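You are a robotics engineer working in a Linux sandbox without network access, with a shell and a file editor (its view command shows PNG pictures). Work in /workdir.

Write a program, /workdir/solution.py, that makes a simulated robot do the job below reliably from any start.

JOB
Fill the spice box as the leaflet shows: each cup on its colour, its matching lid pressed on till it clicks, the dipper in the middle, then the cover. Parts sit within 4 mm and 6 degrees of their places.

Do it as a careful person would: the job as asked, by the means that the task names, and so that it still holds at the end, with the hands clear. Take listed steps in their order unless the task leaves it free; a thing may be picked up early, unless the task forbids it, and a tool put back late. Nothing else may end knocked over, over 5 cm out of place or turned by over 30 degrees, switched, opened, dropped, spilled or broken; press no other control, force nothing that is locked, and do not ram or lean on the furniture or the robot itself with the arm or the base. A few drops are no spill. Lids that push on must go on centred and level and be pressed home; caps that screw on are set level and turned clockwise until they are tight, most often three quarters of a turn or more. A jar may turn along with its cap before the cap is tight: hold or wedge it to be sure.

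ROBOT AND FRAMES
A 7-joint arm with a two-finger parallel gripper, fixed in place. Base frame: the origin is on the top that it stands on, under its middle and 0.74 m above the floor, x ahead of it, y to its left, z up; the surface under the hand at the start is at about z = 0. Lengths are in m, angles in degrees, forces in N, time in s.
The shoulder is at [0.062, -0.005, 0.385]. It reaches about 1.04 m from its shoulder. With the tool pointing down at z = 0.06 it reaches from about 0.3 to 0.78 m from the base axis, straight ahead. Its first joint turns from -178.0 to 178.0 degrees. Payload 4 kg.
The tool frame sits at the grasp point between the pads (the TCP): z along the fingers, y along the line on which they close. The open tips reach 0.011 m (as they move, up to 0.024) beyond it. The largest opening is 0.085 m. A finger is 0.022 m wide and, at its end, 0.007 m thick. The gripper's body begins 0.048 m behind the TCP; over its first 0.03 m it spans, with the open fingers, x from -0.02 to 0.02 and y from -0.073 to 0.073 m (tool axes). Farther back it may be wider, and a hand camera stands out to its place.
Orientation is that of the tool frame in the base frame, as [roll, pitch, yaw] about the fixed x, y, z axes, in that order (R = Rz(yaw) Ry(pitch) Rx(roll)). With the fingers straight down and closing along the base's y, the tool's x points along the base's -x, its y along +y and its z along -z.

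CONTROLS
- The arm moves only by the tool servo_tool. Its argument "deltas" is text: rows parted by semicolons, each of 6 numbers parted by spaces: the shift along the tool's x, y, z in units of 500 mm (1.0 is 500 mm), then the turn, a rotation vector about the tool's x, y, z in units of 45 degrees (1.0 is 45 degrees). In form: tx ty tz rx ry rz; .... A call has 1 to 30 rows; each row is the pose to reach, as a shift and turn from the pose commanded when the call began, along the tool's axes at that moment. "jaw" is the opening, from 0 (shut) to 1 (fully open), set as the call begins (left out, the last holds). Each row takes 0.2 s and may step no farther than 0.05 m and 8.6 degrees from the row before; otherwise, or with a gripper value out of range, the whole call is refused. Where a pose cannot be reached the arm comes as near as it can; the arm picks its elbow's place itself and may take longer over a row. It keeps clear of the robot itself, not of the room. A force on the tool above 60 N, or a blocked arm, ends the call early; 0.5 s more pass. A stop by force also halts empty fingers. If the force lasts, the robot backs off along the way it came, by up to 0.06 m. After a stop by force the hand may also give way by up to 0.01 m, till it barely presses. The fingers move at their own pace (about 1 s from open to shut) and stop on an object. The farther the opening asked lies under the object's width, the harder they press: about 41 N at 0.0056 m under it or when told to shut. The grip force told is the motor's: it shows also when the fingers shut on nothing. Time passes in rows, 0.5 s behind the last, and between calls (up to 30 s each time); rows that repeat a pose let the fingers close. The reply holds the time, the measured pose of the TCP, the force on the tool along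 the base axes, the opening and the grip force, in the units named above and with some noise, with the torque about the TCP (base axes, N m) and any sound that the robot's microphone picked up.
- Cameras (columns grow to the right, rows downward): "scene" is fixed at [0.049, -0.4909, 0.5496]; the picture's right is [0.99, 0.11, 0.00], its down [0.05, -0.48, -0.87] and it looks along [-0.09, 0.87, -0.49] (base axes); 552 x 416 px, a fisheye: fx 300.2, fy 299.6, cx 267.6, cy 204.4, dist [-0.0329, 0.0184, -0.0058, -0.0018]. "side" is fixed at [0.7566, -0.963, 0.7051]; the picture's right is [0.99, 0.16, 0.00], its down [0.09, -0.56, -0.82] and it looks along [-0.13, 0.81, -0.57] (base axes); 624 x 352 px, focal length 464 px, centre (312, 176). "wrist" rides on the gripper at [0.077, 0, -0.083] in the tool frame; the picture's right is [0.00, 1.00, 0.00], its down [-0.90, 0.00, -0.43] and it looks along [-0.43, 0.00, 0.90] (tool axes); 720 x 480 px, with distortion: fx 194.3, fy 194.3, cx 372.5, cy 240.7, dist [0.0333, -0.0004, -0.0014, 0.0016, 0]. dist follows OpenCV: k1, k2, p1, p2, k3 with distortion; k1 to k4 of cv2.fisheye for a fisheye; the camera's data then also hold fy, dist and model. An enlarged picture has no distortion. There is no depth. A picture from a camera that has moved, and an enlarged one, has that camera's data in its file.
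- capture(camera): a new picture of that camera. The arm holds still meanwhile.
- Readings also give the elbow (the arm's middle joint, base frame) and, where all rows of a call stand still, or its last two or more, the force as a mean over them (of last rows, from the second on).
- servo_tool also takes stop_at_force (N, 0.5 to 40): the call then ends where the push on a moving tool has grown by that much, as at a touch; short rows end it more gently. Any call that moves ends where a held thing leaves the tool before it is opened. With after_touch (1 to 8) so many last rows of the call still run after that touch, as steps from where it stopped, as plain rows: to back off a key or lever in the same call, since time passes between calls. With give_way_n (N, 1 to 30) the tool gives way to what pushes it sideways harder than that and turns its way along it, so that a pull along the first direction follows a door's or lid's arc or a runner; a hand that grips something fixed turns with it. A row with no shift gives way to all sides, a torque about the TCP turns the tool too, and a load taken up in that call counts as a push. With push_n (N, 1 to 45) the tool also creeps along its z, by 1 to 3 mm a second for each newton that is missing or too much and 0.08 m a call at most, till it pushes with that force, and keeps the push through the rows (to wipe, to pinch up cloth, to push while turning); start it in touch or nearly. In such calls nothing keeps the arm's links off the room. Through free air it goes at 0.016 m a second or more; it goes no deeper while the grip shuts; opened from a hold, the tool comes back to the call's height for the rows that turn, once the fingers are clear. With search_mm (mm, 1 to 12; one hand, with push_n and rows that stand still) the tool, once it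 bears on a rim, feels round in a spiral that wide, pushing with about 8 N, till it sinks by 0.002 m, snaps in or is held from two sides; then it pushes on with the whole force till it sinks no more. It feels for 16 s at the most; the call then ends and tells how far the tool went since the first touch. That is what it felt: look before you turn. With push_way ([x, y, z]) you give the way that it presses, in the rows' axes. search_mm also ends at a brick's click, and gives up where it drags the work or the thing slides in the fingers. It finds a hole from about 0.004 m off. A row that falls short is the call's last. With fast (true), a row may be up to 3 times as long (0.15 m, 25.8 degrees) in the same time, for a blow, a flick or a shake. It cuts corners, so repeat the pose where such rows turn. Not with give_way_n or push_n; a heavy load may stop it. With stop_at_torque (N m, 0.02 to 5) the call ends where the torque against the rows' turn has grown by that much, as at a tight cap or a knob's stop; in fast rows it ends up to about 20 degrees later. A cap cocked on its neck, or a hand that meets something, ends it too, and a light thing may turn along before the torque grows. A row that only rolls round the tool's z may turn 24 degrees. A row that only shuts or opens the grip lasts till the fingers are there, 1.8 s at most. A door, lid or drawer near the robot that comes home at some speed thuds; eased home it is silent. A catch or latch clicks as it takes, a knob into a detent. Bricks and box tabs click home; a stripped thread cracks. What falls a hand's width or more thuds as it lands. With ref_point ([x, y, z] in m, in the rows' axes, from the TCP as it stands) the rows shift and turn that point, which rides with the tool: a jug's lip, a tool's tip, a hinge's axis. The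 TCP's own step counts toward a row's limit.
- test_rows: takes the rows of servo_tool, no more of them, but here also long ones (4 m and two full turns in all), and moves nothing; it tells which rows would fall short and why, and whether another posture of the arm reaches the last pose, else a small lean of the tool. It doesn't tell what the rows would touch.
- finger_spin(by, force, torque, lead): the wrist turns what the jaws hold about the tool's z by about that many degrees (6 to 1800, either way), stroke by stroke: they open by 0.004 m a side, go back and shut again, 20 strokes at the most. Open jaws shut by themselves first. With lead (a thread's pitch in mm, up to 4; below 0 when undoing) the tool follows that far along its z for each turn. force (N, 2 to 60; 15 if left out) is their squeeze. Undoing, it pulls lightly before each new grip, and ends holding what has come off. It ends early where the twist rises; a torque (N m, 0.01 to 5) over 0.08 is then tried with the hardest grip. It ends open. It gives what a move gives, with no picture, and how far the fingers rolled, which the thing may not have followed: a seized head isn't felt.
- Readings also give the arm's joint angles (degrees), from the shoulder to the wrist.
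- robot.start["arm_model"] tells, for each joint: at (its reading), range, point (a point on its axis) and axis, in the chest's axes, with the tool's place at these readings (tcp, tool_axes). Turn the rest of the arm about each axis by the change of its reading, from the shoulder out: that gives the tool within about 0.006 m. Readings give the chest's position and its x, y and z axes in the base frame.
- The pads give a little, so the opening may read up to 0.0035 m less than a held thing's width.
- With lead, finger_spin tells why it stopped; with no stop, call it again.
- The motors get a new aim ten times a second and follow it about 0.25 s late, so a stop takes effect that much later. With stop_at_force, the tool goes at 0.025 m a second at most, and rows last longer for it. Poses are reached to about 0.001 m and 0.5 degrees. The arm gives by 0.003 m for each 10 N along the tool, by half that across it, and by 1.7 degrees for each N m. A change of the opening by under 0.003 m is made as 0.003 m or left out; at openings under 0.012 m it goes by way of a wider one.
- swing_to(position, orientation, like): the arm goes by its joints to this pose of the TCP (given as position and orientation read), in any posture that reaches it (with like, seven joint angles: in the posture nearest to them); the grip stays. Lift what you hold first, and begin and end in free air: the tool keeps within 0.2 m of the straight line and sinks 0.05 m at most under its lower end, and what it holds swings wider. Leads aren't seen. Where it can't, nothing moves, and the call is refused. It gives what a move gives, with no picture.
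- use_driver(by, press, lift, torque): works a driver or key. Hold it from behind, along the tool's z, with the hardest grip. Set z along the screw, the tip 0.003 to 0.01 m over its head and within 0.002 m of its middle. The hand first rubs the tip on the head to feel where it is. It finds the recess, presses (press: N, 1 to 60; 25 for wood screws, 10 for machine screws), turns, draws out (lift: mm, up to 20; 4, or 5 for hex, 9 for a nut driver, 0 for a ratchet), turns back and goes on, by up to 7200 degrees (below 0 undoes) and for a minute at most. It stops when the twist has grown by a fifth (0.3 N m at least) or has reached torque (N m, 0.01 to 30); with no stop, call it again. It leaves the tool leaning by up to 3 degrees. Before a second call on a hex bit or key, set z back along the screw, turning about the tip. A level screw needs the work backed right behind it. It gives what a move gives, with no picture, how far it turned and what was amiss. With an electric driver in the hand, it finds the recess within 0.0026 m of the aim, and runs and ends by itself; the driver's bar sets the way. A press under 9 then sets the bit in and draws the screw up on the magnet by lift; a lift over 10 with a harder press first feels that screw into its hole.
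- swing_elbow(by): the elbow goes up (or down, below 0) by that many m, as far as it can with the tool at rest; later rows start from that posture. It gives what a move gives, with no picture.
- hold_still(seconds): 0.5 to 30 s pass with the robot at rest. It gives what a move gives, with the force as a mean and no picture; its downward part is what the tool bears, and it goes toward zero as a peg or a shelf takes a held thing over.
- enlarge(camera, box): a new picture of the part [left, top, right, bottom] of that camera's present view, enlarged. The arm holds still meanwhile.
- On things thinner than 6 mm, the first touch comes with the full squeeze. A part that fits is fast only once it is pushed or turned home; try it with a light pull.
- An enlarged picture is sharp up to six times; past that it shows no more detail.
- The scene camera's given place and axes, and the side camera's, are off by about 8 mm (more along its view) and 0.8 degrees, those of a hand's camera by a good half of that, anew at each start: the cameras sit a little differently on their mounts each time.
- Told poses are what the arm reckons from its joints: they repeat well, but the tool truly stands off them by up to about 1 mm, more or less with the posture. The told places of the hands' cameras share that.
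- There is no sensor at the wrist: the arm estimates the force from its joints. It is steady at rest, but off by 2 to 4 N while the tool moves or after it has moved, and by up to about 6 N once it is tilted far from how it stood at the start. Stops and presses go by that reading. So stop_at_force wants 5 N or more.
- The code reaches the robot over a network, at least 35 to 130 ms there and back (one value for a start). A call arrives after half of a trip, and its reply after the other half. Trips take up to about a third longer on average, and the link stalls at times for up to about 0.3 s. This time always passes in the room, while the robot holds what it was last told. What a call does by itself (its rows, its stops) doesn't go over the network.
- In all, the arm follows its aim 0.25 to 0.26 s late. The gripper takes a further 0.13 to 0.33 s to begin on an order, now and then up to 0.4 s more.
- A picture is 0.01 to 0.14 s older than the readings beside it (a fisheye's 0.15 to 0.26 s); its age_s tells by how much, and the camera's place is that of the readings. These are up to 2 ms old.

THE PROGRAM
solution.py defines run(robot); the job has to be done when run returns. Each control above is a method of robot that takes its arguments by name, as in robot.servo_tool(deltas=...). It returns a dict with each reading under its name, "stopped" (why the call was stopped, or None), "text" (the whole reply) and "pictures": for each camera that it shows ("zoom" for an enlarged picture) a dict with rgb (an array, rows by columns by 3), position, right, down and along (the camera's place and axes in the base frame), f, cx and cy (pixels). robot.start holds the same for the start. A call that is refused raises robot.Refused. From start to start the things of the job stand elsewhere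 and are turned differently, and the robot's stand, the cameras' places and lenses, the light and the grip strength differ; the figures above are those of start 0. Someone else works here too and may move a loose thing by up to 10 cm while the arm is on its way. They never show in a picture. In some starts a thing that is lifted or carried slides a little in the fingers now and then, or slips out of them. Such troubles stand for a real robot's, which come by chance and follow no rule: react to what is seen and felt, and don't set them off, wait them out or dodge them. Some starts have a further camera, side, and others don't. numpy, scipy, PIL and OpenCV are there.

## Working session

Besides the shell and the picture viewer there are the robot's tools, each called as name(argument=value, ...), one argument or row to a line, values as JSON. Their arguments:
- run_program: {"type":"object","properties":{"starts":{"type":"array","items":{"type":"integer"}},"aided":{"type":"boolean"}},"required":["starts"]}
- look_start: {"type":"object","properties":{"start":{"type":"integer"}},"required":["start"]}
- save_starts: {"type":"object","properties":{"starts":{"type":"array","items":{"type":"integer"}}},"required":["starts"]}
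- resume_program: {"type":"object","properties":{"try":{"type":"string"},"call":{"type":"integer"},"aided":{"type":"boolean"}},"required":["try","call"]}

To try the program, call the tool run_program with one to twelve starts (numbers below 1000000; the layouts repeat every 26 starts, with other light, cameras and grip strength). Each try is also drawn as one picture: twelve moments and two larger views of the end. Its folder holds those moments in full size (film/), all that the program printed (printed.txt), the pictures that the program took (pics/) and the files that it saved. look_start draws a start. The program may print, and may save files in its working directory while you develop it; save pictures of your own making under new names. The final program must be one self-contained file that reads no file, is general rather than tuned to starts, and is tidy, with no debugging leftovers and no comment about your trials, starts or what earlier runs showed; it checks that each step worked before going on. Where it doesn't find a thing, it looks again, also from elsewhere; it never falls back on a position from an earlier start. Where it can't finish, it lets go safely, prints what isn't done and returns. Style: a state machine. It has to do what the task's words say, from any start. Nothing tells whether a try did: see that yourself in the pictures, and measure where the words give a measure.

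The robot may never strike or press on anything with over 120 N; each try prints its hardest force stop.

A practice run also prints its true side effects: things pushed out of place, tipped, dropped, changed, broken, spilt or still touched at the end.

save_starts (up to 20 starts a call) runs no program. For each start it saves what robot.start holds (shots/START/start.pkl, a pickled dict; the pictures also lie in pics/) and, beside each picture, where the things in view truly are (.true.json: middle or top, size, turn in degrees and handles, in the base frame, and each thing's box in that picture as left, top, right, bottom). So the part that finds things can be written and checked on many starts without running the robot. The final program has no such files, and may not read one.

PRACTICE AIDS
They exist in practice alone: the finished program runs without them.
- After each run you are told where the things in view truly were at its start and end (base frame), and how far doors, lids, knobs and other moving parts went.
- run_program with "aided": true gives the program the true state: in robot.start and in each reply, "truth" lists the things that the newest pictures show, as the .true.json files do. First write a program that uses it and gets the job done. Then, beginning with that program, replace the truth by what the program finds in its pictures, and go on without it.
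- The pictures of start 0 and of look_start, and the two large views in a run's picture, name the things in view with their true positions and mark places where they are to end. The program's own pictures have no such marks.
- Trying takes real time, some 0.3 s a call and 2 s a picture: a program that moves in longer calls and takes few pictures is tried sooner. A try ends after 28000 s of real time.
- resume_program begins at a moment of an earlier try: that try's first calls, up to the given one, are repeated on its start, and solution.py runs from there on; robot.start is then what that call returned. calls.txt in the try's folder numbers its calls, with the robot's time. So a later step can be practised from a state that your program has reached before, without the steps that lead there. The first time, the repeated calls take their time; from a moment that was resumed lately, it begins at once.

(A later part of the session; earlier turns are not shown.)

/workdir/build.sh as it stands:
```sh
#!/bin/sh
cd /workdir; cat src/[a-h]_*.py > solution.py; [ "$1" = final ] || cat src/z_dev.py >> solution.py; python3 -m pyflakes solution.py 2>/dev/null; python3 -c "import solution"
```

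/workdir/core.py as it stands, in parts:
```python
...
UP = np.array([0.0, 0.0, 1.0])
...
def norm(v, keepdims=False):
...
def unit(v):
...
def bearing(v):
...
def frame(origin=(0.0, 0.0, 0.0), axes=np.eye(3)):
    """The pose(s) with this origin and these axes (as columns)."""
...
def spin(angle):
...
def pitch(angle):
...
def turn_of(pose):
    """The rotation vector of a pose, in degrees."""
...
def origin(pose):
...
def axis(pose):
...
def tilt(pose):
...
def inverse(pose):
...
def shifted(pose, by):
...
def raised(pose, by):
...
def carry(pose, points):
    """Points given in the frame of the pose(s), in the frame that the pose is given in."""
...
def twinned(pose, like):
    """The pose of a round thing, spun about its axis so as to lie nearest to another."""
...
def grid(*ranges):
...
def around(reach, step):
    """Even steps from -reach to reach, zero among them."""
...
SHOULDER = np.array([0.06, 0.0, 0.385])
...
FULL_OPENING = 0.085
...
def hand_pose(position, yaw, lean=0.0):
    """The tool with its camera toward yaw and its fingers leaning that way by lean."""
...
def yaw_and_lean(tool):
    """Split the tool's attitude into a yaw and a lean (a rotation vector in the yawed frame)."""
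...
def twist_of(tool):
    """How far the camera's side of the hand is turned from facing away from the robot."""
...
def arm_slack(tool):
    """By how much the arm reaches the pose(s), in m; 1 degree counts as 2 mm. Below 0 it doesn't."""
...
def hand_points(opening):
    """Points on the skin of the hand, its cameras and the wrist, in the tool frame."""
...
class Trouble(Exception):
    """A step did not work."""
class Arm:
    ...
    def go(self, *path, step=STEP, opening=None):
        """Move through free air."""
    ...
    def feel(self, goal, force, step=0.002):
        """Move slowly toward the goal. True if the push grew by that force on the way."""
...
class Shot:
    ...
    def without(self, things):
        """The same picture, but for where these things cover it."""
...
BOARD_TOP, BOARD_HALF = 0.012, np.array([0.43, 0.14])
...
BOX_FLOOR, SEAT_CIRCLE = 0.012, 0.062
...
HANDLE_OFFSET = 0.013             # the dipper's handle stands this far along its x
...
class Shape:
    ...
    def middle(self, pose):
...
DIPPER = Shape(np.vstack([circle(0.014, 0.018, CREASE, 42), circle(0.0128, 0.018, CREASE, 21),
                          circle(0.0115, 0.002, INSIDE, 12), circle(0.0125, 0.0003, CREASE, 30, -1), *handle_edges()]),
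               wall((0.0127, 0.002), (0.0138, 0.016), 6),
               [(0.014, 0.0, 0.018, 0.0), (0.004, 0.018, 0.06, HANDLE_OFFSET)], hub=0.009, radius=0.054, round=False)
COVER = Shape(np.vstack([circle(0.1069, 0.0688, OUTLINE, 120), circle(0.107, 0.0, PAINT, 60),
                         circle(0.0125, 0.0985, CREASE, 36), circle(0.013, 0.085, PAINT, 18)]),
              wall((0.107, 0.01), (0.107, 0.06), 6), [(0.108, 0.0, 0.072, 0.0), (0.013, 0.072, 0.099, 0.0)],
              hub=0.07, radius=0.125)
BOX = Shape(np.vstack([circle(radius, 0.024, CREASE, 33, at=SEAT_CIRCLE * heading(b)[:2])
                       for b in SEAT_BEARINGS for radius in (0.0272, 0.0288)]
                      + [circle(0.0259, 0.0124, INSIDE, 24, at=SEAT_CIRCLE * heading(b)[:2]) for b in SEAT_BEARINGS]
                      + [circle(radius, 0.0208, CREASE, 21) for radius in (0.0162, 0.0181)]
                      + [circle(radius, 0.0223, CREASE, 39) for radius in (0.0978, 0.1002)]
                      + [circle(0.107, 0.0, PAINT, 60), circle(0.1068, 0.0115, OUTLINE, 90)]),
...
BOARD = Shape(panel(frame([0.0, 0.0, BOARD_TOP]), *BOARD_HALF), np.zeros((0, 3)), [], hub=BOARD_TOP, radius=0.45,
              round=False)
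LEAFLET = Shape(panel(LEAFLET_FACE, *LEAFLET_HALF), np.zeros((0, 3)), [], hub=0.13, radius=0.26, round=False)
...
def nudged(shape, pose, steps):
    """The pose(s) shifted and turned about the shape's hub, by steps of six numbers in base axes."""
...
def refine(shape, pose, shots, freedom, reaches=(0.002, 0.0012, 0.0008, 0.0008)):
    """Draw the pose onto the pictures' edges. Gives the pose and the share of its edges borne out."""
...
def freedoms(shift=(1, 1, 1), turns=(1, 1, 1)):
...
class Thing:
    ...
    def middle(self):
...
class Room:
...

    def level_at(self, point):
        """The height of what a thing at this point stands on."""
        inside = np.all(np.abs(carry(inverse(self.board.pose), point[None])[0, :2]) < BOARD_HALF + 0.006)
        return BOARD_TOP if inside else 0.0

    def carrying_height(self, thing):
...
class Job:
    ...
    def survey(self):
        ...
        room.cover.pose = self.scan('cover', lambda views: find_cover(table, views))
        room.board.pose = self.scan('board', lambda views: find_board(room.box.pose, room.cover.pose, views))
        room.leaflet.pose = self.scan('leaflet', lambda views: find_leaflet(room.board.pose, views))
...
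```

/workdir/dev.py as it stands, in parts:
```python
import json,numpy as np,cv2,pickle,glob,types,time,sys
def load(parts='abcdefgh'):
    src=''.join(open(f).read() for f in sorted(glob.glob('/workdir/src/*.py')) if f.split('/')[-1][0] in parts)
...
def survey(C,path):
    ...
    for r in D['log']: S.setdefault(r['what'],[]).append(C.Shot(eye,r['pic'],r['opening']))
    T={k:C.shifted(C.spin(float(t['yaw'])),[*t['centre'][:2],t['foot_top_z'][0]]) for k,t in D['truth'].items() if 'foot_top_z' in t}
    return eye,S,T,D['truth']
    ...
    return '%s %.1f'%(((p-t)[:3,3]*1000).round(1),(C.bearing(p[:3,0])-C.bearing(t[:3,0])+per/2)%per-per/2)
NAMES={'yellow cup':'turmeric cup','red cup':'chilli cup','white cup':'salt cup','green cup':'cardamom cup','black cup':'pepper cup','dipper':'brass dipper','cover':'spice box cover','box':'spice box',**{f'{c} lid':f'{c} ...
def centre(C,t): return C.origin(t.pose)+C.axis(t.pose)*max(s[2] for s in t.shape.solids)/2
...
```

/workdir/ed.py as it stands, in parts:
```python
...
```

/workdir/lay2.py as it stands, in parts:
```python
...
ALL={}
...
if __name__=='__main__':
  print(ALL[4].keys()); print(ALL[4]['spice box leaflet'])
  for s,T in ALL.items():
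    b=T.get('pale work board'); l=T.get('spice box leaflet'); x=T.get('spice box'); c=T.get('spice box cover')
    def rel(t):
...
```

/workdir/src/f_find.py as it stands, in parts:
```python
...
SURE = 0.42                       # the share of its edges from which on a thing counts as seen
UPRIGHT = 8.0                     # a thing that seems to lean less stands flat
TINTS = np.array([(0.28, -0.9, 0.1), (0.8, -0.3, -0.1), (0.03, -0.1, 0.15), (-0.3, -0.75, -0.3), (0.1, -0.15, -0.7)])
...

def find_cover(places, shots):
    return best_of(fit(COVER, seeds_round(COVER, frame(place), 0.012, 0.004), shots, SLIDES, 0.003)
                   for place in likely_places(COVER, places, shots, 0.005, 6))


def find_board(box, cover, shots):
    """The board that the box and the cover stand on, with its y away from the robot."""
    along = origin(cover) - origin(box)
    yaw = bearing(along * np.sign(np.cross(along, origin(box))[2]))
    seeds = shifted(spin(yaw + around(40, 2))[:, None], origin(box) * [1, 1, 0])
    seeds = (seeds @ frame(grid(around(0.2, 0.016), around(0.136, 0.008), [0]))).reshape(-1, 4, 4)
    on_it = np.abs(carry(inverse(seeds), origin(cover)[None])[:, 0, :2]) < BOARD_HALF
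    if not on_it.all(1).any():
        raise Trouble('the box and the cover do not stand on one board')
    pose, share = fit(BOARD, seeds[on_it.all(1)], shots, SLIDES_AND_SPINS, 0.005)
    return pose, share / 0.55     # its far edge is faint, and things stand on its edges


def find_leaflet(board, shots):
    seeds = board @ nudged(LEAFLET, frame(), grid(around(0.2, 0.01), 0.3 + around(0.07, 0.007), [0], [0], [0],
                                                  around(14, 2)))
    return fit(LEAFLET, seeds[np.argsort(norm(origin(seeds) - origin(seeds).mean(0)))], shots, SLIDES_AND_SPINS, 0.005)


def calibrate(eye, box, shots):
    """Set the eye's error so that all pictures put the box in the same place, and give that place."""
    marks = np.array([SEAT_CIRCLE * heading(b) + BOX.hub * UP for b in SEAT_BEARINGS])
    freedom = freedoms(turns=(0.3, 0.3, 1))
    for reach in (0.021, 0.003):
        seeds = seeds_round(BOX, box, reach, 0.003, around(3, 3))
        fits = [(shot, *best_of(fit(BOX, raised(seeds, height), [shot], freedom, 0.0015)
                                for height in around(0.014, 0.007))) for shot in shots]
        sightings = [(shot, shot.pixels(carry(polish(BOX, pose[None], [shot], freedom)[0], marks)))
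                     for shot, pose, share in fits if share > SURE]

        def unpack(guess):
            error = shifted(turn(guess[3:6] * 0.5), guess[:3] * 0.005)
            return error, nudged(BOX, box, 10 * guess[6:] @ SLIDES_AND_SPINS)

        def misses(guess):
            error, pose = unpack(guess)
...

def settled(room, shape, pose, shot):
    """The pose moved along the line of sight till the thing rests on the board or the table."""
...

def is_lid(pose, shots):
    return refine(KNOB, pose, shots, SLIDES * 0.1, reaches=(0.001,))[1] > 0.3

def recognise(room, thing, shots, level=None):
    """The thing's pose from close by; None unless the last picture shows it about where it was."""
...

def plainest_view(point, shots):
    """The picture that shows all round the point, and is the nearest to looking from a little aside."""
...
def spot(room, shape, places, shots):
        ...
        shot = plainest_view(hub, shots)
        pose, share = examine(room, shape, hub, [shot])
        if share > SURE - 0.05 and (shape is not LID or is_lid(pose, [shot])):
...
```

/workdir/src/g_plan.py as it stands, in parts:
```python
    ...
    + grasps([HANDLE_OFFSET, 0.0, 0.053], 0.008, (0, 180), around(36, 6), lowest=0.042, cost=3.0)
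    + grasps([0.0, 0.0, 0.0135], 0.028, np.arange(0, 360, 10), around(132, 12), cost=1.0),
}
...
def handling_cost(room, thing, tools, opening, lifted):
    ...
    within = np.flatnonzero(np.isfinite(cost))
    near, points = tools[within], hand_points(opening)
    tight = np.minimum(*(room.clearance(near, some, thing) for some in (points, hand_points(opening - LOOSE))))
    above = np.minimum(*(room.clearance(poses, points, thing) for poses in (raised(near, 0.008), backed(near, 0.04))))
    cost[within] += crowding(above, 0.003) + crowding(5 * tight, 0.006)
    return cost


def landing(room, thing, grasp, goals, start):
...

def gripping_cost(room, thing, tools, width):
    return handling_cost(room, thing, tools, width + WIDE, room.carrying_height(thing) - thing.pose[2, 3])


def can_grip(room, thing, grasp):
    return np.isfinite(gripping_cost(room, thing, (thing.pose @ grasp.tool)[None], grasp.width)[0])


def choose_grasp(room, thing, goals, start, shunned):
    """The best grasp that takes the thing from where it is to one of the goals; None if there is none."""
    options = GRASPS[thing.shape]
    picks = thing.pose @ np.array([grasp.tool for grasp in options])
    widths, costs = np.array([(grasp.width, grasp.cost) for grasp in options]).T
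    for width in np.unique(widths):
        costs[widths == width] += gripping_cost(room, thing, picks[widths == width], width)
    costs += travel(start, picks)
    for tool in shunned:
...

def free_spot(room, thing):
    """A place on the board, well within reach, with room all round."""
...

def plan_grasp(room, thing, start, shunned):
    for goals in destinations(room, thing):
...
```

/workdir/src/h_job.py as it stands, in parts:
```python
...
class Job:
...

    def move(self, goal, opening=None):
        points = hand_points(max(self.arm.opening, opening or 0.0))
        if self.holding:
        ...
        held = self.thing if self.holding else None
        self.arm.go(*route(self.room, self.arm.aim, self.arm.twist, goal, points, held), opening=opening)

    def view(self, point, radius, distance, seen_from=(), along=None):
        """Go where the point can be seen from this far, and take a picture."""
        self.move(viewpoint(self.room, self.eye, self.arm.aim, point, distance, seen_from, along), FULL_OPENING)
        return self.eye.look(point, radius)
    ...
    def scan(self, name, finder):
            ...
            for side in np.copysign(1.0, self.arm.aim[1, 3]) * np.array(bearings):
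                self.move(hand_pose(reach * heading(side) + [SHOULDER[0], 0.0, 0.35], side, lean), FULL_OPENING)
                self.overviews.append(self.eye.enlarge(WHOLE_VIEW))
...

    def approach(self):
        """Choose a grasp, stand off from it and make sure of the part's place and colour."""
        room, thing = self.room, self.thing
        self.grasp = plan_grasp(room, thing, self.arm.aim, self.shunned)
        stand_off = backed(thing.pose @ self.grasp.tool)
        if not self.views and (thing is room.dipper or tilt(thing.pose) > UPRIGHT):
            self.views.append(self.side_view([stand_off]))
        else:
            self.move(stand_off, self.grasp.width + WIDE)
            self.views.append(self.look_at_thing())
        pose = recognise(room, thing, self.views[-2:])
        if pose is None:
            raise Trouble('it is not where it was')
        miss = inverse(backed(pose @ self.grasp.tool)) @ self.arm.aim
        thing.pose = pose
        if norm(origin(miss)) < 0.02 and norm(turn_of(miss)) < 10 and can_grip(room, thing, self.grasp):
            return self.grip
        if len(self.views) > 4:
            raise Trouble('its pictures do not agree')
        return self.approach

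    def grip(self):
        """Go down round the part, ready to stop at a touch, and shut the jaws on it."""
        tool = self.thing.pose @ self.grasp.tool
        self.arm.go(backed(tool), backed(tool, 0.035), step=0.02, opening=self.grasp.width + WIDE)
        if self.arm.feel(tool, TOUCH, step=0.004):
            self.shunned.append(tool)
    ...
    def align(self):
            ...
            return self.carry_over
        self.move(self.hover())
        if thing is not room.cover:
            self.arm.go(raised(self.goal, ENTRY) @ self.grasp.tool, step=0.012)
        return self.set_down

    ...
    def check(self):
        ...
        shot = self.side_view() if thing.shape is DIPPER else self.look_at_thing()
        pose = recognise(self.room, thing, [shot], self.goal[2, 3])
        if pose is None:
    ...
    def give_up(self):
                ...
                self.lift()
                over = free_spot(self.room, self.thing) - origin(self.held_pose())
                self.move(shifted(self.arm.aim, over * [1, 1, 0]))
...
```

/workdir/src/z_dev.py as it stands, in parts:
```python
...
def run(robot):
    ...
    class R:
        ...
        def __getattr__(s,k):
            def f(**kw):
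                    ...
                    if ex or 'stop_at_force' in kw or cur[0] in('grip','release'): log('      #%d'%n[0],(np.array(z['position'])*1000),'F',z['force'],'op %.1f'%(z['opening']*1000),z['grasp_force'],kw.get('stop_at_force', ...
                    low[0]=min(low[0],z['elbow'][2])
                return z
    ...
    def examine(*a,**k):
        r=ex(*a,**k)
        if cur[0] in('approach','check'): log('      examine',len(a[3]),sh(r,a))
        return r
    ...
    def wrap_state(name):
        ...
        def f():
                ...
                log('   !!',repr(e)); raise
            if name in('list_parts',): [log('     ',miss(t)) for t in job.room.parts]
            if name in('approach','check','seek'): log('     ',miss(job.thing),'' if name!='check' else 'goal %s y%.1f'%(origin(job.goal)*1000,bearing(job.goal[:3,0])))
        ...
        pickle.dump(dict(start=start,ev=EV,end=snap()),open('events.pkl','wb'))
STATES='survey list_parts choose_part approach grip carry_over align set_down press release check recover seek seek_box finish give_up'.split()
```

View /workdir/v/a.png

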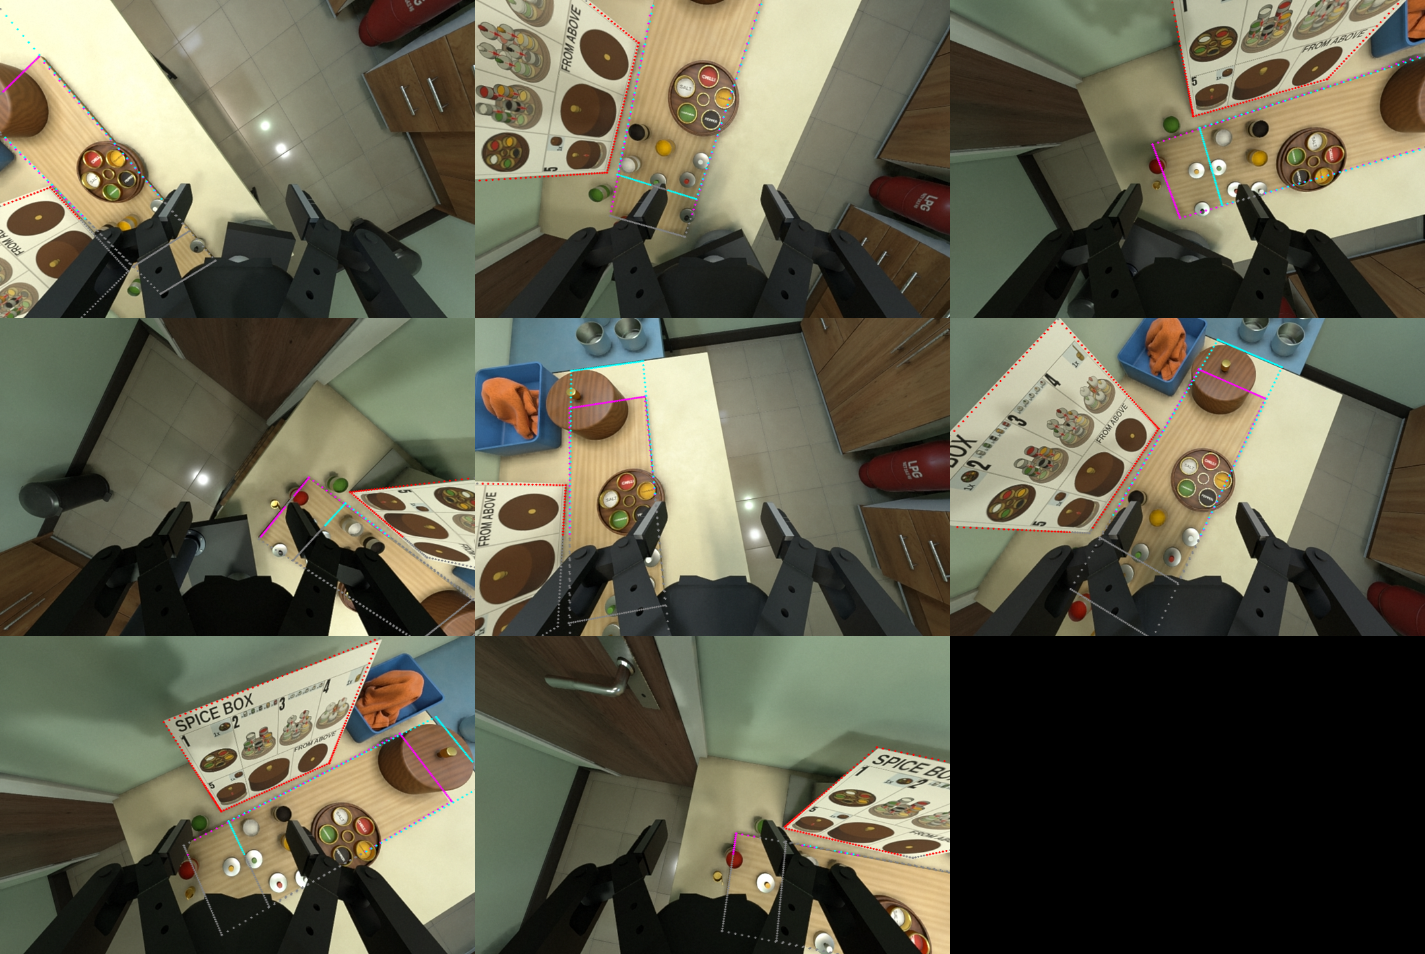

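```bash
cd /workdir && python3 - <<'EOF'
from ed import edit
s=open('src/f_find.py').read()
a=s.index('def find_cover('); b=s.index('def calibrate(')
s=s[:a]+'''def find_cover(places, shots):
    return best_of(fit(COVER, seeds_round(COVER, frame(place), 0.012, 0.004), [shot], SLIDES, 0.003)
                   for shot in shots for place in likely_places(COVER, places, [shot], 0.005, 3))


def slid_to_ends(board, shots):
    """The board's pose, slid along its length to where the pictures show its colour, not the table's."""
    along, across = around(0.7, 0.005), np.append(around(0.12, 0.02), [-0.16, -0.17, -0.18])
    points = carry(board, grid(along, across, [BOARD_TOP])).reshape(len(along), -1, 3)
    on_board, amid = np.abs(across) < BOARD_HALF[1], np.abs(along)[:, None] < 0.25
    wood = np.zeros(len(along))
    for shot in shots:
        shows, tints = shot.shows(points), shot.tints(points)[..., :2]
        samples = [tints[shows & amid & side] for side in (on_board, ~on_board)]
        if min(map(len, samples)) > 30:
            inside, outside = (np.median(some, 0) for some in samples)
            wood += np.sum(shows * on_board * np.sign(norm(tints - outside) - norm(tints - inside)), axis=1)
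    slides = around(0.25, 0.005)
    return board @ frame([slides[np.argmax((np.abs(along - slides[:, None]) < BOARD_HALF[0]) @ wood)], 0.0, 0.0])


def find_board(box, cover, shots):
    """The board that the box and the cover stand on, with its y away from the robot."""
    shots = [shot.without([box, cover]) for shot in shots]
    along = origin(cover.pose) - origin(box.pose)
    yaw = bearing(along * np.sign(np.cross(along, origin(box.pose))[2]))
    seeds = shifted(spin(yaw + around(44, 2))[:, None], origin(box.pose) * [1, 1, 0])
    seeds = (seeds @ frame(grid(around(0.16, 0.04), around(0.136, 0.008), [0]))).reshape(-1, 4, 4)
    seeds = seeds[np.abs(carry(inverse(seeds), origin(cover.pose)[None])[:, 0, 1]) < BOARD_HALF[1]]
    rough = slid_to_ends(fit(BOARD, seeds, shots, SLIDES_AND_SPINS, 0.005)[0], shots)
    pose, share = fit(BOARD, rough @ frame(grid(around(0.02, 0.004), [0], [0])), shots, SLIDES_AND_SPINS, 0.002)
    return pose, share / FAINT


def find_leaflet(board, shots):
    seeds = board @ nudged(LEAFLET, frame(), grid(around(0.2, 0.01), 0.3 + around(0.07, 0.007), [0], [0], [0],
                                                  around(14, 2)))
    seeds = seeds[np.argsort(norm(origin(seeds) - origin(seeds).mean(0)))]
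    pose, share = fit(LEAFLET, seeds, shots, SLIDES_AND_SPINS, 0.005)
    return pose, share / FAINT


'''+s[b:]
s=s.replace("UPRIGHT = 8.0 ","FAINT = 0.6                       # the board's and the leaflet's long edges are borne out only this well\nUPRIGHT = 8.0 ")
open('src/f_find.py','w').write(s)
edit('h',"find_board(room.box.pose, room.cover.pose, views)","find_board(room.box, room.cover, views)")
EOF
cat > t17.py <<'EOF'
from dev import *
from lay2 import ALL
C=load('abcdefgh'); np.set_printoptions(precision=1,suppress=True,legacy='1.25',linewidth=200); ims=[]
def tp(t): return C.shifted(C.spin(float(t['yaw'])),[*t['centre'][:2],max(t['foot_top_z'][0],0)])
table=C.patch([0.35,0],0.85,0.008,0.012); table=table[(C.norm(table)<1.0)&(C.norm(table)>0.2)&(table[:,0]>-0.15)]
for run in sys.argv[1:]:
    E=[e for e in events(C,run) if e.state=='survey'][:11]; O=[e for e in E if e.pic['f']<206]; L=[e for e in E if e.cal][0]
    room,_=room_of(C,L); S=[shot_of(C,e,L.error) for e in O]; T=ALL[int(run.split('start')[1])%26]
    for s in S: s.eye.calibrated=True
    t0=time.time(); tab=table[C.norm(table-C.origin(room.box.pose))>0.2]; p,q=C.find_cover(tab,S); room.cover.pose=p; t1=time.time()
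    _,qf=C.find_cover(tab[C.norm(tab-C.origin(p))>0.1],S); t1b=time.time()
    b,qb=C.find_board(room.box,room.cover,S); l,ql=C.find_leaflet(b,S); t2=time.time()
    print(run,len(S),'cover',err(C,p,tp(T['spice box cover']))[:-5],'%.2f/%.2f'%(q,qf),'board',err(C,b,tp(T['pale work board'])),'%.2f'%qb,'leaf',err(C,l,tp(T['spice box leaflet'])) if 'spice box leaflet' in T else C.origin(l),'%.2f'%ql,'%.1fs %.1fs'%(t1-t0,t2-t1b))
EOF
python3 t17.py 011_start0 011_start9 011_start53 011_start6 011_start41 011_start13 010_start4
```

```text
011_start0 8 cover [-4.6  0.9 -0. ] - 0.71/0.32 board [ 0.6 -1.3  0. ] 0.2 0.77 leaf [ 0.3 -1.8  0. ] -1.1 0.91 1.6s 1.9s
011_start9 4 cover [ 1.3  1.  -0.  0.73/0.34 board [-2.4  0.5  0. ] 0.0 0.73 leaf [ 0.3 -0.6  0. ] 1.33 0.7s 0.8sTraceback (most recent call last):
  File "/workdir/t17.py", line 13, in <module>
    print(run,len(S),'cover',err(C,p,tp(T['spice box cover']))[:-5],'%.2f/%.2f'%(q,qf),'board',err(C,b,tp(T['pale work board'])),'%.2f'%qb,'leaf',err(C,l,tp(T['spice box leaflet'])) if 'spice box leaflet' in T else C.origin(l),'%.2f'%ql,'%.1fs %.1fs'%(t1-t0,t2-t1b))
                                                                                                          ~^^^^^^^^^^^^^^^^^^^
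KeyError: 'pale work board'
```

```bash
cd /workdir && sed -i "s/T=ALL\[int(run.split('start')\[1\])%26\]/T=E[-1].truth/" t17.py && python3 t17.py 011_start53 011_start6 011_start41 011_start13 010_start4; grep -h "find_box \[" runs/011*/log.txt | sort | uniq | head -20; grep -h -B1 -A2 "search\|push_n" runs/011*/log.txt | head; grep -h "short" runs/011_start{53,6,9,41,13}/log.txt | grep lateral | cut -c7- | tr '\n' ';'; grep -h "^      #.*8.0 stopped" runs/011_start9/log.txt | head -3;  grep -A6 "SET_DOWN" runs/011_start53/log.txt | grep -v "RELEASE\|CHECK" | cut -c1-220 | head -30
```

```text
011_start53 4 cover [-0.2 -3.3 -0. ]  0.71/0.27 board [ 0.8 -3.4  0. ] 0.2 0.65 leaf [-1.5  1.   0. ] -0.2 1.14 0.7s 0.8s
011_start6 4 cover [ 2.5  0.7 -0. ]  0.72/0.25 board [-0.8  1.1  0. ] -0.1 0.82 leaf [-0.9  2.4  0. ] 0.4 1.36 0.7s 0.8s
011_start41 4 cover [ 2.2 -0.2 -0. ]  0.72/0.35 board [-0.2 -0.2  0. ] 0.2 0.83 leaf [-0.9 -0.2  0. ] -0.0 1.29 0.7s 0.8s
011_start13 4 cover [-0.8 -2.1 -0. ]  0.78/0.32 board [-3.7 -0.6  0. ] -0.1 0.87 leaf [-1.8  0.8  0. ] 0.3 1.29 0.7s 0.9s
010_start4 4 cover [ 1.  -0.8 -0. ]  0.75/0.29 board [-1.7 -3.   0. ] 0.6 0.75 leaf [-2.  -0.2 -0. ] 0.4 1.14 0.7s 0.9s
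      find_box [ 282.5 -329.4   12. ] t0.0 y16 share 0.64
      find_box [ 531.2 -201.1   12. ] t0.0 y12 share 0.63
      find_box [ 531.8 -200.7   12. ] t0.0 y11 share 0.63
      find_box [ 531.8 -201.2   12. ] t0.0 y11 share 0.62
      find_box [ 532.2 -200.3   12. ] t0.0 y11 share 0.64
      find_box [ 532.4 -200.5   12. ] t0.0 y11 share 0.64
      find_box [ 532.5 -200.3   12. ] t0.0 y11 share 0.63
      find_box [ 533.2 -201.1   12. ] t0.0 y9 share 0.66
      find_box [ 533.4 -201.6   12. ] t0.0 y14 share 0.67
      find_box [278.5 200.8  12. ] t0.0 y52 share 0.64
      find_box [294.3 -55.   12. ] t0.0 y26 share 0.66
      find_box [378.6 -49.   12. ] t0.0 y9 share 0.63
      find_box [390.6   6.3  12. ] t0.0 y28 share 0.53
short 0.3 lateral [0.3 0.3];short -0.3 lateral [ 0.3 -0.2];short 0.6 lateral [0.1 0. ];short 0.8 lateral [0.1 0.2];short -0.0 lateral [-0.1  0.2];short 1.7 lateral [0.6 1.1];short 2.4 lateral [0.3 0.8];short 1.8 lateral [0.4 0.5];short 2.8 lateral [0.9 0.9];short 1.7 lateral [0.7 0.7];short 0.3 lateral [ 0.6 -0.5];short 0.4 lateral [1.1 0.1];short 0.4 lateral [-0.4  0. ];short 0.1 lateral [-0.4 -0. ];short 0.6 lateral [-0.4 -0.1];short -1.3 lateral [-0.6 -0.4];short 0.1 lateral [-0.3 -0.9];short 2.2 lateral [-0.1 -0.8];short 2.2 lateral [-0.2 -0.8];short 2.9 lateral [-0.1 -1. ];short 2.3 lateral [-0.2 -0.3];short 2.9 lateral [-0.1 -0.7];short -0.4 lateral [ 0.2 -0.1];short -0.1 lateral [-0.6  0.1];short -1.0 lateral [-0.3  0.1];short -0.0 lateral [-0.1  0.1];short -0.1 lateral [ 0.3 -0.1];short -1.3 lateral [-0.  -0.2];short 0.0 lateral [-0.2 -0.1];short 0.4 lateral [0.1 0.1];short -0.0 lateral [0.2 0.2];short 0.2 lateral [0.7 0.6];      #44 [ 259.8 -274.1   62.6] F [1.3, -1.0, 1.0] op 49.6 23.0 8.0 stopped in row 11: the force on the tool changed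 by as much as was ask
      #61 [ 215.5 -329.7   64.6] F [2.1, 0.3, -0.2] op 49.2 19.5 8.0 stopped in row 11: the force on the tool changed by as much as was ask
      #76 [ 256.8 -392.    62.7] F [0.7, -1.7, 1.5] op 49.2 20.8 8.0 stopped in row 11: the force on the tool changed by as much as was ask
#40 314s t=88 SET_DOWN [yellow cup]
      #41 [349.5 -85.3  62.4] F [-0.2, 0.7, 1.7] op 49.1 22.6 8.0 stopped in row 11: the force on the tool changed by as much as was ask
      short 0.3 lateral [0.3 0.3]
      #42 [349.5 -85.3  62.3] F [0.0, 0.4, 1.1] op 61.6 0.1 
      #43 [349.4 -85.6 132.7] F [-0.9, -0.1, -1.3] op 61.6 0.2 
--
#57 432s t=118 SET_DOWN [red cup]
      #58 [340.8 -15.9  64.9] F [-1.7, -0.8, 1.5] op 49.1 23.0 8.0 stopped in row 11: the force on the tool changed by as much as was ask
      short -0.3 lateral [ 0.3 -0.2]
      #59 [340.8 -15.9  64.8] F [-1.7, -0.7, 1.2] op 60.8 0.0 
      #60 [337.4 -29.2 133.8] F [0.6, -0.2, 0.2] op 60.8 0.0 
--
#72 545s t=144 SET_DOWN [white cup]
      #73 [270.6  -0.2  63.7] F [0.0, 0.3, 1.1] op 49.1 22.5 8.0 stopped in row 11: the force on the tool changed by as much as was ask
      short 0.6 lateral [0.1 0. ]
      #74 [270.6  -0.2  63.7] F [0.0, 0.2, 0.4] op 61.6 0.0 
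      #75 [285.8  -0.1 132.5] F [-0.8, 0.3, -1.4] op 61.6 0.0 
--
#89 681s t=175 SET_DOWN [green cup]
      #90 [235.6 -64.3  65.2] F [-0.4, 1.6, 1.8] op 49.7 22.9 8.0 stopped in row 10: the force on the tool changed by as much as was ask
      short 0.8 lateral [0.1 0.2]
      #91 [235.6 -64.2  65.2] F [-0.4, 1.5, 1.4] op 60.8 0.1 
      #92 [257.8 -58.5 131.7] F [-0.5, -0.6, -1.3] op 60.8 0.0 
--
#104 784s t=200 SET_DOWN [black cup]
      #105 [ 284.7 -117.6   62.6] F [-1.0, 1.2, 2.5] op 49.1 20.7 8.0 stopped in row 11: the force on the tool changed by as much as was ask
      short -0.0 lateral [-0.1  0.2]
      #106 [ 284.8 -117.6   62.6] F [-0.8, 0.9, 2.2] op 61.6 0.1 
      #107 [ 292.7 -119.8  132.4] F [0.0, 0.0, -1.6] op 61.6 0.0 
--
```

```bash
cd /workdir && python3 - <<'EOF'
from ed import edit
s=open('src/f_find.py').read()
a=s.index('def settled('); b=s.index('def is_lid(')
s=s[:a]+'''def settled(shape, pose, shot, levels):
    """The pose moved along the line of sight till the thing rests on a level, if one is near."""
    sight = unit(shape.middle(pose) - origin(shot.pose))
    drop = min(np.array(levels) - carry(pose, shape.skin)[:, 2].min(), key=abs)
    return shifted(pose, sight * drop / sight[2]) if abs(drop) < 0.015 else pose


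def brass(points, shot):
    """From 0 to 1, how deep a yellow the picture shows at these points."""
    red, blue, _ = np.moveaxis(shot.tints(points), -1, 0)
    return np.clip((-0.45 - blue) / 0.4, 0.0, 1.0) * (np.abs(red - 0.27) < 0.25) * shot.shows(points)


def examine(shape, hub, shots, levels, hunches=()):
    """The shape with its hub about there: standing on one of the levels if it fits so, else leaning or lying.

    Gives its pose and the share of its edges that the pictures bear out.
    """
    def seeds(places, yaws, lean, rolls):
        ways = grid(yaws, [lean], rolls)
        attitudes = spin(ways[:, 0]) @ pitch(ways[:, 1]) @ spin(ways[:, 2]) @ frame(-shape.hub * UP)
        return shifted(attitudes[:, None], places).reshape(-1, 4, 4)

    def judged(pose, share):
        if shape is DIPPER:
            handle = carry(pose, grid([HANDLE_OFFSET], [-0.001, 0.001], np.linspace(0.025, 0.058, 12)))
            share *= 0.7 + 0.3 * np.mean([brass(handle, shot) for shot in shots])
        return pose, share

    rolls = np.zeros(1) if shape.round else np.arange(0, 360, 10)
    sight, places = hub - origin(shots[-1].pose), patch(hub, 0.009, 0.0015, hub[2])
    standing = best_of(judged(*polish(shape, seeds(places + sight * (level + shape.hub - hub[2]) / sight[2], [0], 0, some),
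                                      shots, SLIDES if shape.round else SLIDES_AND_SPINS, 8 if shape.round else 3))
                       for level in levels for some in np.array_split(rolls, min(len(rolls), 9)))
    ways = [([0], 0)] + [([yaw], 18) for yaw in range(0, 360, 60)]
    ways += [(yaw + around(15, 15), lean) for yaw in range(0, 360, 45) for lean in (88, 110) if shape is DIPPER]
    places = patch(hub, 0.009, 0.003 if shape.round else 0.0045, hub[2])
    rough = best_of(judged(*fit(shape, seeds(places, *way, rolls[::2]), shots, freedoms(), 0.0015)) for way in ways)[0]
    pose, share = best_of(judged(*polish(shape, seed[None], shots, freedoms())) for seed in [rough, *hunches])
    if standing[1] > share - (0.05 if tilt(pose) > UPRIGHT else 0.15):
        return standing
    return (pose if len(shots) > 1 else settled(shape, pose, shots[0], levels)), share


'''+s[b:]
a=s.index('def recognise('); b=s.index('def plainest_view(')
s=s[:a]+'''def recognise(thing, shots, levels):
    """The thing's pose from close by; None unless the last picture shows it about where it was."""
    shape = thing.shape
    pose, share = examine(shape, thing.middle, shots, levels, [thing.pose])
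    if len(shots) > 1:
        share = refine(shape, pose, shots[-1:], 0.5 * SLIDES)[1]
    misfits = None if thing.colour is None else colour_misfits(shape.paint, pose, shots[-1:])
    if share < SURE or (misfits is not None and misfits[thing.colour] > misfits.min() + 0.25):
        return None
    return twinned(pose, thing.pose) if shape.round else pose


'''+s[b:]
s=s.replace("pose, share = examine(room, shape, hub, [shot])","pose, share = examine(shape, hub, [shot], room.levels_at(hub))")
open('src/f_find.py','w').write(s)
edit('e','''    def level_at(self, point):
        """The height of what a thing at this point stands on."""
        inside = np.all(np.abs(carry(inverse(self.board.pose), point[None])[0, :2]) < BOARD_HALF + 0.006)
        return BOARD_TOP if inside else 0.0
''','''    def levels_at(self, point):
        """The heights that a thing about this point may stand on."""
        if norm((point - origin(self.box.pose))[:2]) < BOX.radius:
            return [BOARD_TOP + BOX_FLOOR]
        outside = np.max(np.abs(carry(inverse(self.board.pose), point[None])[0, :2]) - BOARD_HALF)
        return [level for level, likely in ((0.0, outside > 0.0), (BOARD_TOP, outside < 0.015)) if likely]
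''')
edit('g','''grasps([0.0, 0.0, 0.0135], 0.028, np.arange(0, 360, 10), around(132, 12), cost=1.0)''','''grasps([0.0, 0.0, 0.016], 0.028, ALL_ROUND, around(120, 6), cost=1.0)''',
'''    near, points = tools[within], hand_points(opening)
    tight = np.minimum(*(room.clearance(near, some, thing) for some in (points, hand_points(opening - LOOSE))))
    above = np.minimum(*(room.clearance(poses, points, thing) for poses in (raised(near, 0.008), backed(near, 0.04))))
    cost[within] += crowding(above, 0.003) + crowding(5 * tight, 0.006)
''','''    near, points = tools[within], hand_points(opening)
    fingers, body = (points[:, 2] > -0.065), (points[:, 2] <= -0.065)
    gripping = np.vstack([points[fingers], hand_points(opening - LOOSE)[:fingers.sum()]])
    tight = np.minimum(room.clearance(near, gripping, thing), room.clearance(near, points[body], thing) / 5)
    above = np.minimum(*(room.clearance(poses, points, thing) for poses in (raised(near, 0.008), backed(near, 0.04))))
    cost[within] += crowding(above, 0.003) + crowding(5 * tight, 0.006)
''','''def can_grip(room, thing, grasp):
    return np.isfinite(gripping_cost(room, thing, (thing.pose @ grasp.tool)[None], grasp.width)[0])


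''','''''','''    options = GRASPS[thing.shape]
''','''    level = spin(bearing(thing.pose[2, :3]) if tilt(thing.pose) > UPRIGHT else 0.0)     # puts the pads side by side
    options = [Grasp(level @ grasp.tool, grasp.width, grasp.cost) if grasp.width > 0.01 else grasp
               for grasp in GRASPS[thing.shape]]
''')
s=open('src/g_plan.py').read()
s=s.replace('''    fingers, body = (points[:, 2] > -0.065), (points[:, 2] <= -0.065)
    gripping = np.vstack([points[fingers], hand_points(opening - LOOSE)[:fingers.sum()]])
    tight = np.minimum(room.clearance(near, gripping, thing), room.clearance(near, points[body], thing) / 5)
''','''    both = np.vstack([points, hand_points(opening - LOOSE)])
    fingers, body = both[both[:, 2] > -0.065], points[points[:, 2] <= -0.065]
    tight = np.minimum(room.clearance(near, fingers, thing), room.clearance(near, body, thing) / 7)
''')
s=s.replace('''def gripping_cost(room, thing, tools, width):
    return handling_cost(room, thing, tools, width + WIDE, room.carrying_height(thing) - thing.pose[2, 3])


''','').replace('''        costs[widths == width] += gripping_cost(room, thing, picks[widths == width], width)
''','''        costs[widths == width] += handling_cost(room, thing, picks[widths == width], width + WIDE, lifted)
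''').replace('''    for width in np.unique(widths):''','''    lifted = room.carrying_height(thing) - thing.pose[2, 3]
    for width in np.unique(widths):''')
a=s.index('def free_spot('); b=s.index('def plan_grasp(')
s=s[:a]+'''def free_spots(room, thing, reaches):
    """Places on the board with room all round, about this far from the shoulder."""
    half = BOARD_HALF - np.clip(thing.shape.solids[0][0] + 0.01, 0.05, 0.1)
    places = carry(room.board.pose, grid(around(half[0], 0.02), around(half[1], 0.01), [BOARD_TOP]))
    gap = np.min([norm((places - origin(other.pose))[:, :2]) - other.shape.solids[0][0]
                  for other in room.known(but=thing)], axis=0)
    gap = np.minimum(gap, room.fixed_gap(places + 0.1 * UP)) - thing.shape.solids[0][0]
    cost = np.abs(norm((places - SHOULDER)[:, :2]) - np.array(reaches)[:, None]) / 0.05 + 8 * np.exp(-gap / 0.05)
    return places[np.argmin(cost, axis=1)]


def destinations(room, thing):
    """Goals for the thing: its place; else stopovers for a new grasp, upright or lying with its foot outward."""
    def stopovers(pose, reaches, turns):
        places = free_spots(room, thing, reaches)
        return shifted(spin(np.add.outer(bearing(places - SHOULDER), turns)) @ pose, places[:, None]).reshape(-1, 4, 4)

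    yield room.place_of(thing) @ spin(ALL_ROUND if thing.shape.round else np.zeros(1))
    if thing.shape is DIPPER:       # standing so, its handle can be taken from either side
        yield stopovers(frame(), [0.45], np.append(around(30, 15), 180 + around(30, 15)))
    yield stopovers(frame(), [0.34, 0.42, 0.5], ALL_ROUND)
    if tilt(thing.pose) > 45:
        lying = spin(-bearing(-axis(thing.pose))) @ shifted(thing.pose, -thing.middle)
        yield stopovers(raised(lying, -carry(lying, thing.shape.skin)[:, 2].min()), [0.56], around(30, 15))


'''+s[b:]
open('src/g_plan.py','w').write(s)
s=open('src/h_job.py').read()
a=s.index('    def approach('); b=s.index("        if self.arm.feel(tool, TOUCH, step=0.004):")
s=s[:a]+'''    def approach(self):
        """Choose a grasp, stand off from it and make sure of the part's pose and colour."""
        room, thing = self.room, self.thing
        self.grasp = plan_grasp(room, thing, self.arm.aim, self.shunned)
        stand_off = backed(thing.pose @ self.grasp.tool)
        way = inverse(self.arm.aim) @ stand_off
        there = norm(origin(way)) < 0.03 and norm(turn_of(way)) < 20
        to_take = (2 if thing is room.dipper or tilt(thing.pose) > UPRIGHT else 1) - len(self.views)
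        if to_take < 0 or (to_take == 0 and there):
            return self.grip
        if to_take == 2 or (there and self.views):
            self.views.append(self.side_view([stand_off]))
        else:
            self.move(stand_off, opening=self.grasp.width + WIDE)
            self.views.append(self.look_at_thing())
        pose = recognise(thing, self.views[-2:], room.levels_at(thing.middle))
        if pose is None:
            raise Trouble('it is not where it was')
        thing.pose = pose
        return self.approach

    def grip(self):
        """Go down round the part, ready to stop at a touch, and shut the jaws on it."""
        tool = self.thing.pose @ self.grasp.tool
        self.move(backed(tool), backed(tool, 0.052), backed(tool, 0.035), opening=self.grasp.width + WIDE)
'''+s[b:]
open('src/h_job.py','w').write(s)
edit('h','''    def move(self, goal, opening=None):
''','''    def move(self, goal, *onward, opening=None):
        """Go to the goal by a clear way, and straight on through further poses."""
''',"points, held), opening=opening)","points, held), *onward, opening=opening)",
"seen_from, along), FULL_OPENING)","seen_from, along), opening=FULL_OPENING)","side, lean), FULL_OPENING)","side, lean), opening=FULL_OPENING)",
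"recognise(self.room, thing, [shot], self.goal[2, 3])","recognise(thing, [shot], [self.goal[2, 3]])",
"free_spot(self.room, self.thing) -","free_spots(self.room, self.thing, [0.45])[0] -",
'''        self.move(self.hover())
        if thing is not room.cover:
            self.arm.go(raised(self.goal, ENTRY) @ self.grasp.tool, step=0.012)
''','''        hover, entry = self.hover(), raised(self.goal, ENTRY) @ self.grasp.tool
        self.move(hover, *np.linspace(hover, entry, 5) if thing is not room.cover else [])
''')
edit('z',"log('      examine',len(a[3]),sh(r,a))","log('      examine',len(a[2]),sh(r,a))",
"                    low[0]=min(","                    if JOINTS or 'short' in z['text']: log('        J#%d'%n[0],z['joint angles'],'elbow %.2f'%z['elbow'][2],'twist %.0f'%twist_of(job.arm.aim),*[l[:200] for l in z['text'].splitlines() if 'short' in l or 'reach' in l])\n                    low[0]=min(",
"            if name in('list_parts',):","            if name=='list_parts' and ONLY: job.room.parts.sort(key=lambda t:t.name not in ONLY)\n            if name=='check' and ONLY and all(t.placed for t in job.room.parts if t.name in ONLY): return job.finish\n            if name in('list_parts',):",
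"STATES='survey","import os\nONLY=open('/workdir/only.txt').read().split(',') if os.path.exists('/workdir/only.txt') else None; JOINTS=bool(ONLY)\nSTATES='survey")
EOF
./build.sh; cat > t18.py <<'EOF'
from dev import *
from lay2 import ALL
C=load('abcdefgh'); np.set_printoptions(precision=2,suppress=True,legacy='1.25',linewidth=200)
def tp(t): return C.shifted(C.spin(float(t['yaw'])),[*t['centre'][:2],max(t['foot_top_z'][0],0)])
def make(s):
    T=ALL[s]; room=C.Room(); room.board.pose=tp(T['pale work board']); room.leaflet.pose=tp(T['spice box leaflet']) if 'spice box leaflet' in T else room.board.pose@C.frame([0,0.27,0])
    for t in [room.box]+room.parts: t.pose=tp(T[NAMES[t.name]])
    return room,T
def lean(tool): return '%d/%d/r%.2f/s%.0f'%(-C.yaw_and_lean(tool)[1][1].round(),C.twist_of(tool),C.norm((C.origin(tool)-C.SHOULDER)[:2]),C.arm_slack(tool)*1000)
def chain(room,t):
    start=C.hand_pose([0.45,0,0.2],0.); out=[]
    for k in range(5):
        t0=time.time()
        try: g=C.plan_grasp(room,t,start,[]); pick=t.pose@g.tool; goal,stop=C.plan_landing(room,t,g,pick)
        except C.Trouble as e: out.append(str(e)); break
        out.append('w%d %s>%s (%.0fs)'%(g.width*1000,lean(pick),lean(goal@g.tool),time.time()-t0)); t.pose=goal; start=goal@g.tool
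        if not stop: break
    return ' | '.join(out)
if __name__=='__main__':
  rng=np.random.default_rng(0)
  for s,T in ALL.items():
    if 'pale work board' not in T or not (T['brass dipper']['tilt']>45 or s in(0,23)): continue
    for rep in range(3 if T['brass dipper']['tilt']>45 else 1):
        room,T=make(s)
        for t in room.parts[:10]: t.pose=room.place_of(t); t.placed=True
        t=room.dipper
        if T['brass dipper']['tilt']>45:
            p=C.spin(rng.uniform(0,360))@C.pitch(88.5)@C.spin(rng.uniform(0,360)); p=C.shifted(p,np.array(T['brass dipper']['centre'])-0.03*C.axis(p)); t.pose=C.raised(p,-C.carry(p,t.shape.skin)[:,2].min())
        print(s,chain(room,t))
EOF
python3 t18.py
```

```text
0 w2 -6/8/r0.27/s46>-6/-16/r0.51/s131 (1s)
15 w2 52/-37/r0.72/s145>-36/-25/r0.30/s112 (0s)
15 w28 -13/113/r0.75/s7>-13/26/r0.56/s102 (1s) | w28 53/52/r0.54/s110>-36/16/r0.46/s61 (1s) | w2 -6/-55/r0.44/s162>-6/-37/r0.29/s64 (1s)
15 w28 53/52/r0.75/s120>-36/44/r0.45/s93 (1s) | w2 -6/-55/r0.44/s162>-6/-37/r0.29/s64 (1s)
18 w2 58/12/r0.77/s142>-30/-102/r0.33/s8 (0s)
18 w28 52/-17/r0.80/s132>-36/39/r0.50/s71 (1s) | w2 -6/-55/r0.48/s150>-6/44/r0.34/s108 (1s)
18 w28 4/87/r0.80/s2>4/24/r0.55/s183 (1s) | w28 52/52/r0.54/s110>-36/20/r0.50/s46 (1s) | w2 -6/-55/r0.48/s150>-6/44/r0.34/s108 (1s)
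21 w28 -2/104/r0.77/s37>-2/22/r0.55/s161 (1s) | w28 53/52/r0.54/s111>-36/-30/r0.48/s68 (1s) | w2 -12/52/r0.46/s143>-12/-33/r0.26/s62 (1s)
21 w28 46/75/r0.77/s25>-42/62/r0.47/s107 (1s) | w2 -12/-111/r0.48/s176>-12/-33/r0.26/s62 (2s)
21 w28 -2/107/r0.76/s36>-2/22/r0.55/s161 (1s) | w8 51/59/r0.51/s76>-36/27/r0.27/s123 (1s)
23 w28 24/-4/r0.83/s15>24/0/r0.48/s106 (1s) | w2 -6/55/r0.48/s152>-6/127/r0.34/s63 (2s)
25 w28 -1/-97/r0.70/s22>-1/-29/r0.56/s143 (2s) | w8 53/-67/r0.51/s48>-30/-17/r0.30/s122 (1s)
25 w28 2/-17/r0.69/s40>1/-150/r0.56/s142 (1s) | w28 46/49/r0.54/s129>-42/76/r0.45/s131 (1s) | w2 -6/57/r0.46/s156>-6/57/r0.29/s52 (1s)
25 w28 46/47/r0.70/s157>-42/69/r0.45/s122 (1s) | w2 -6/55/r0.44/s162>-6/-110/r0.29/s22 (2s)
```

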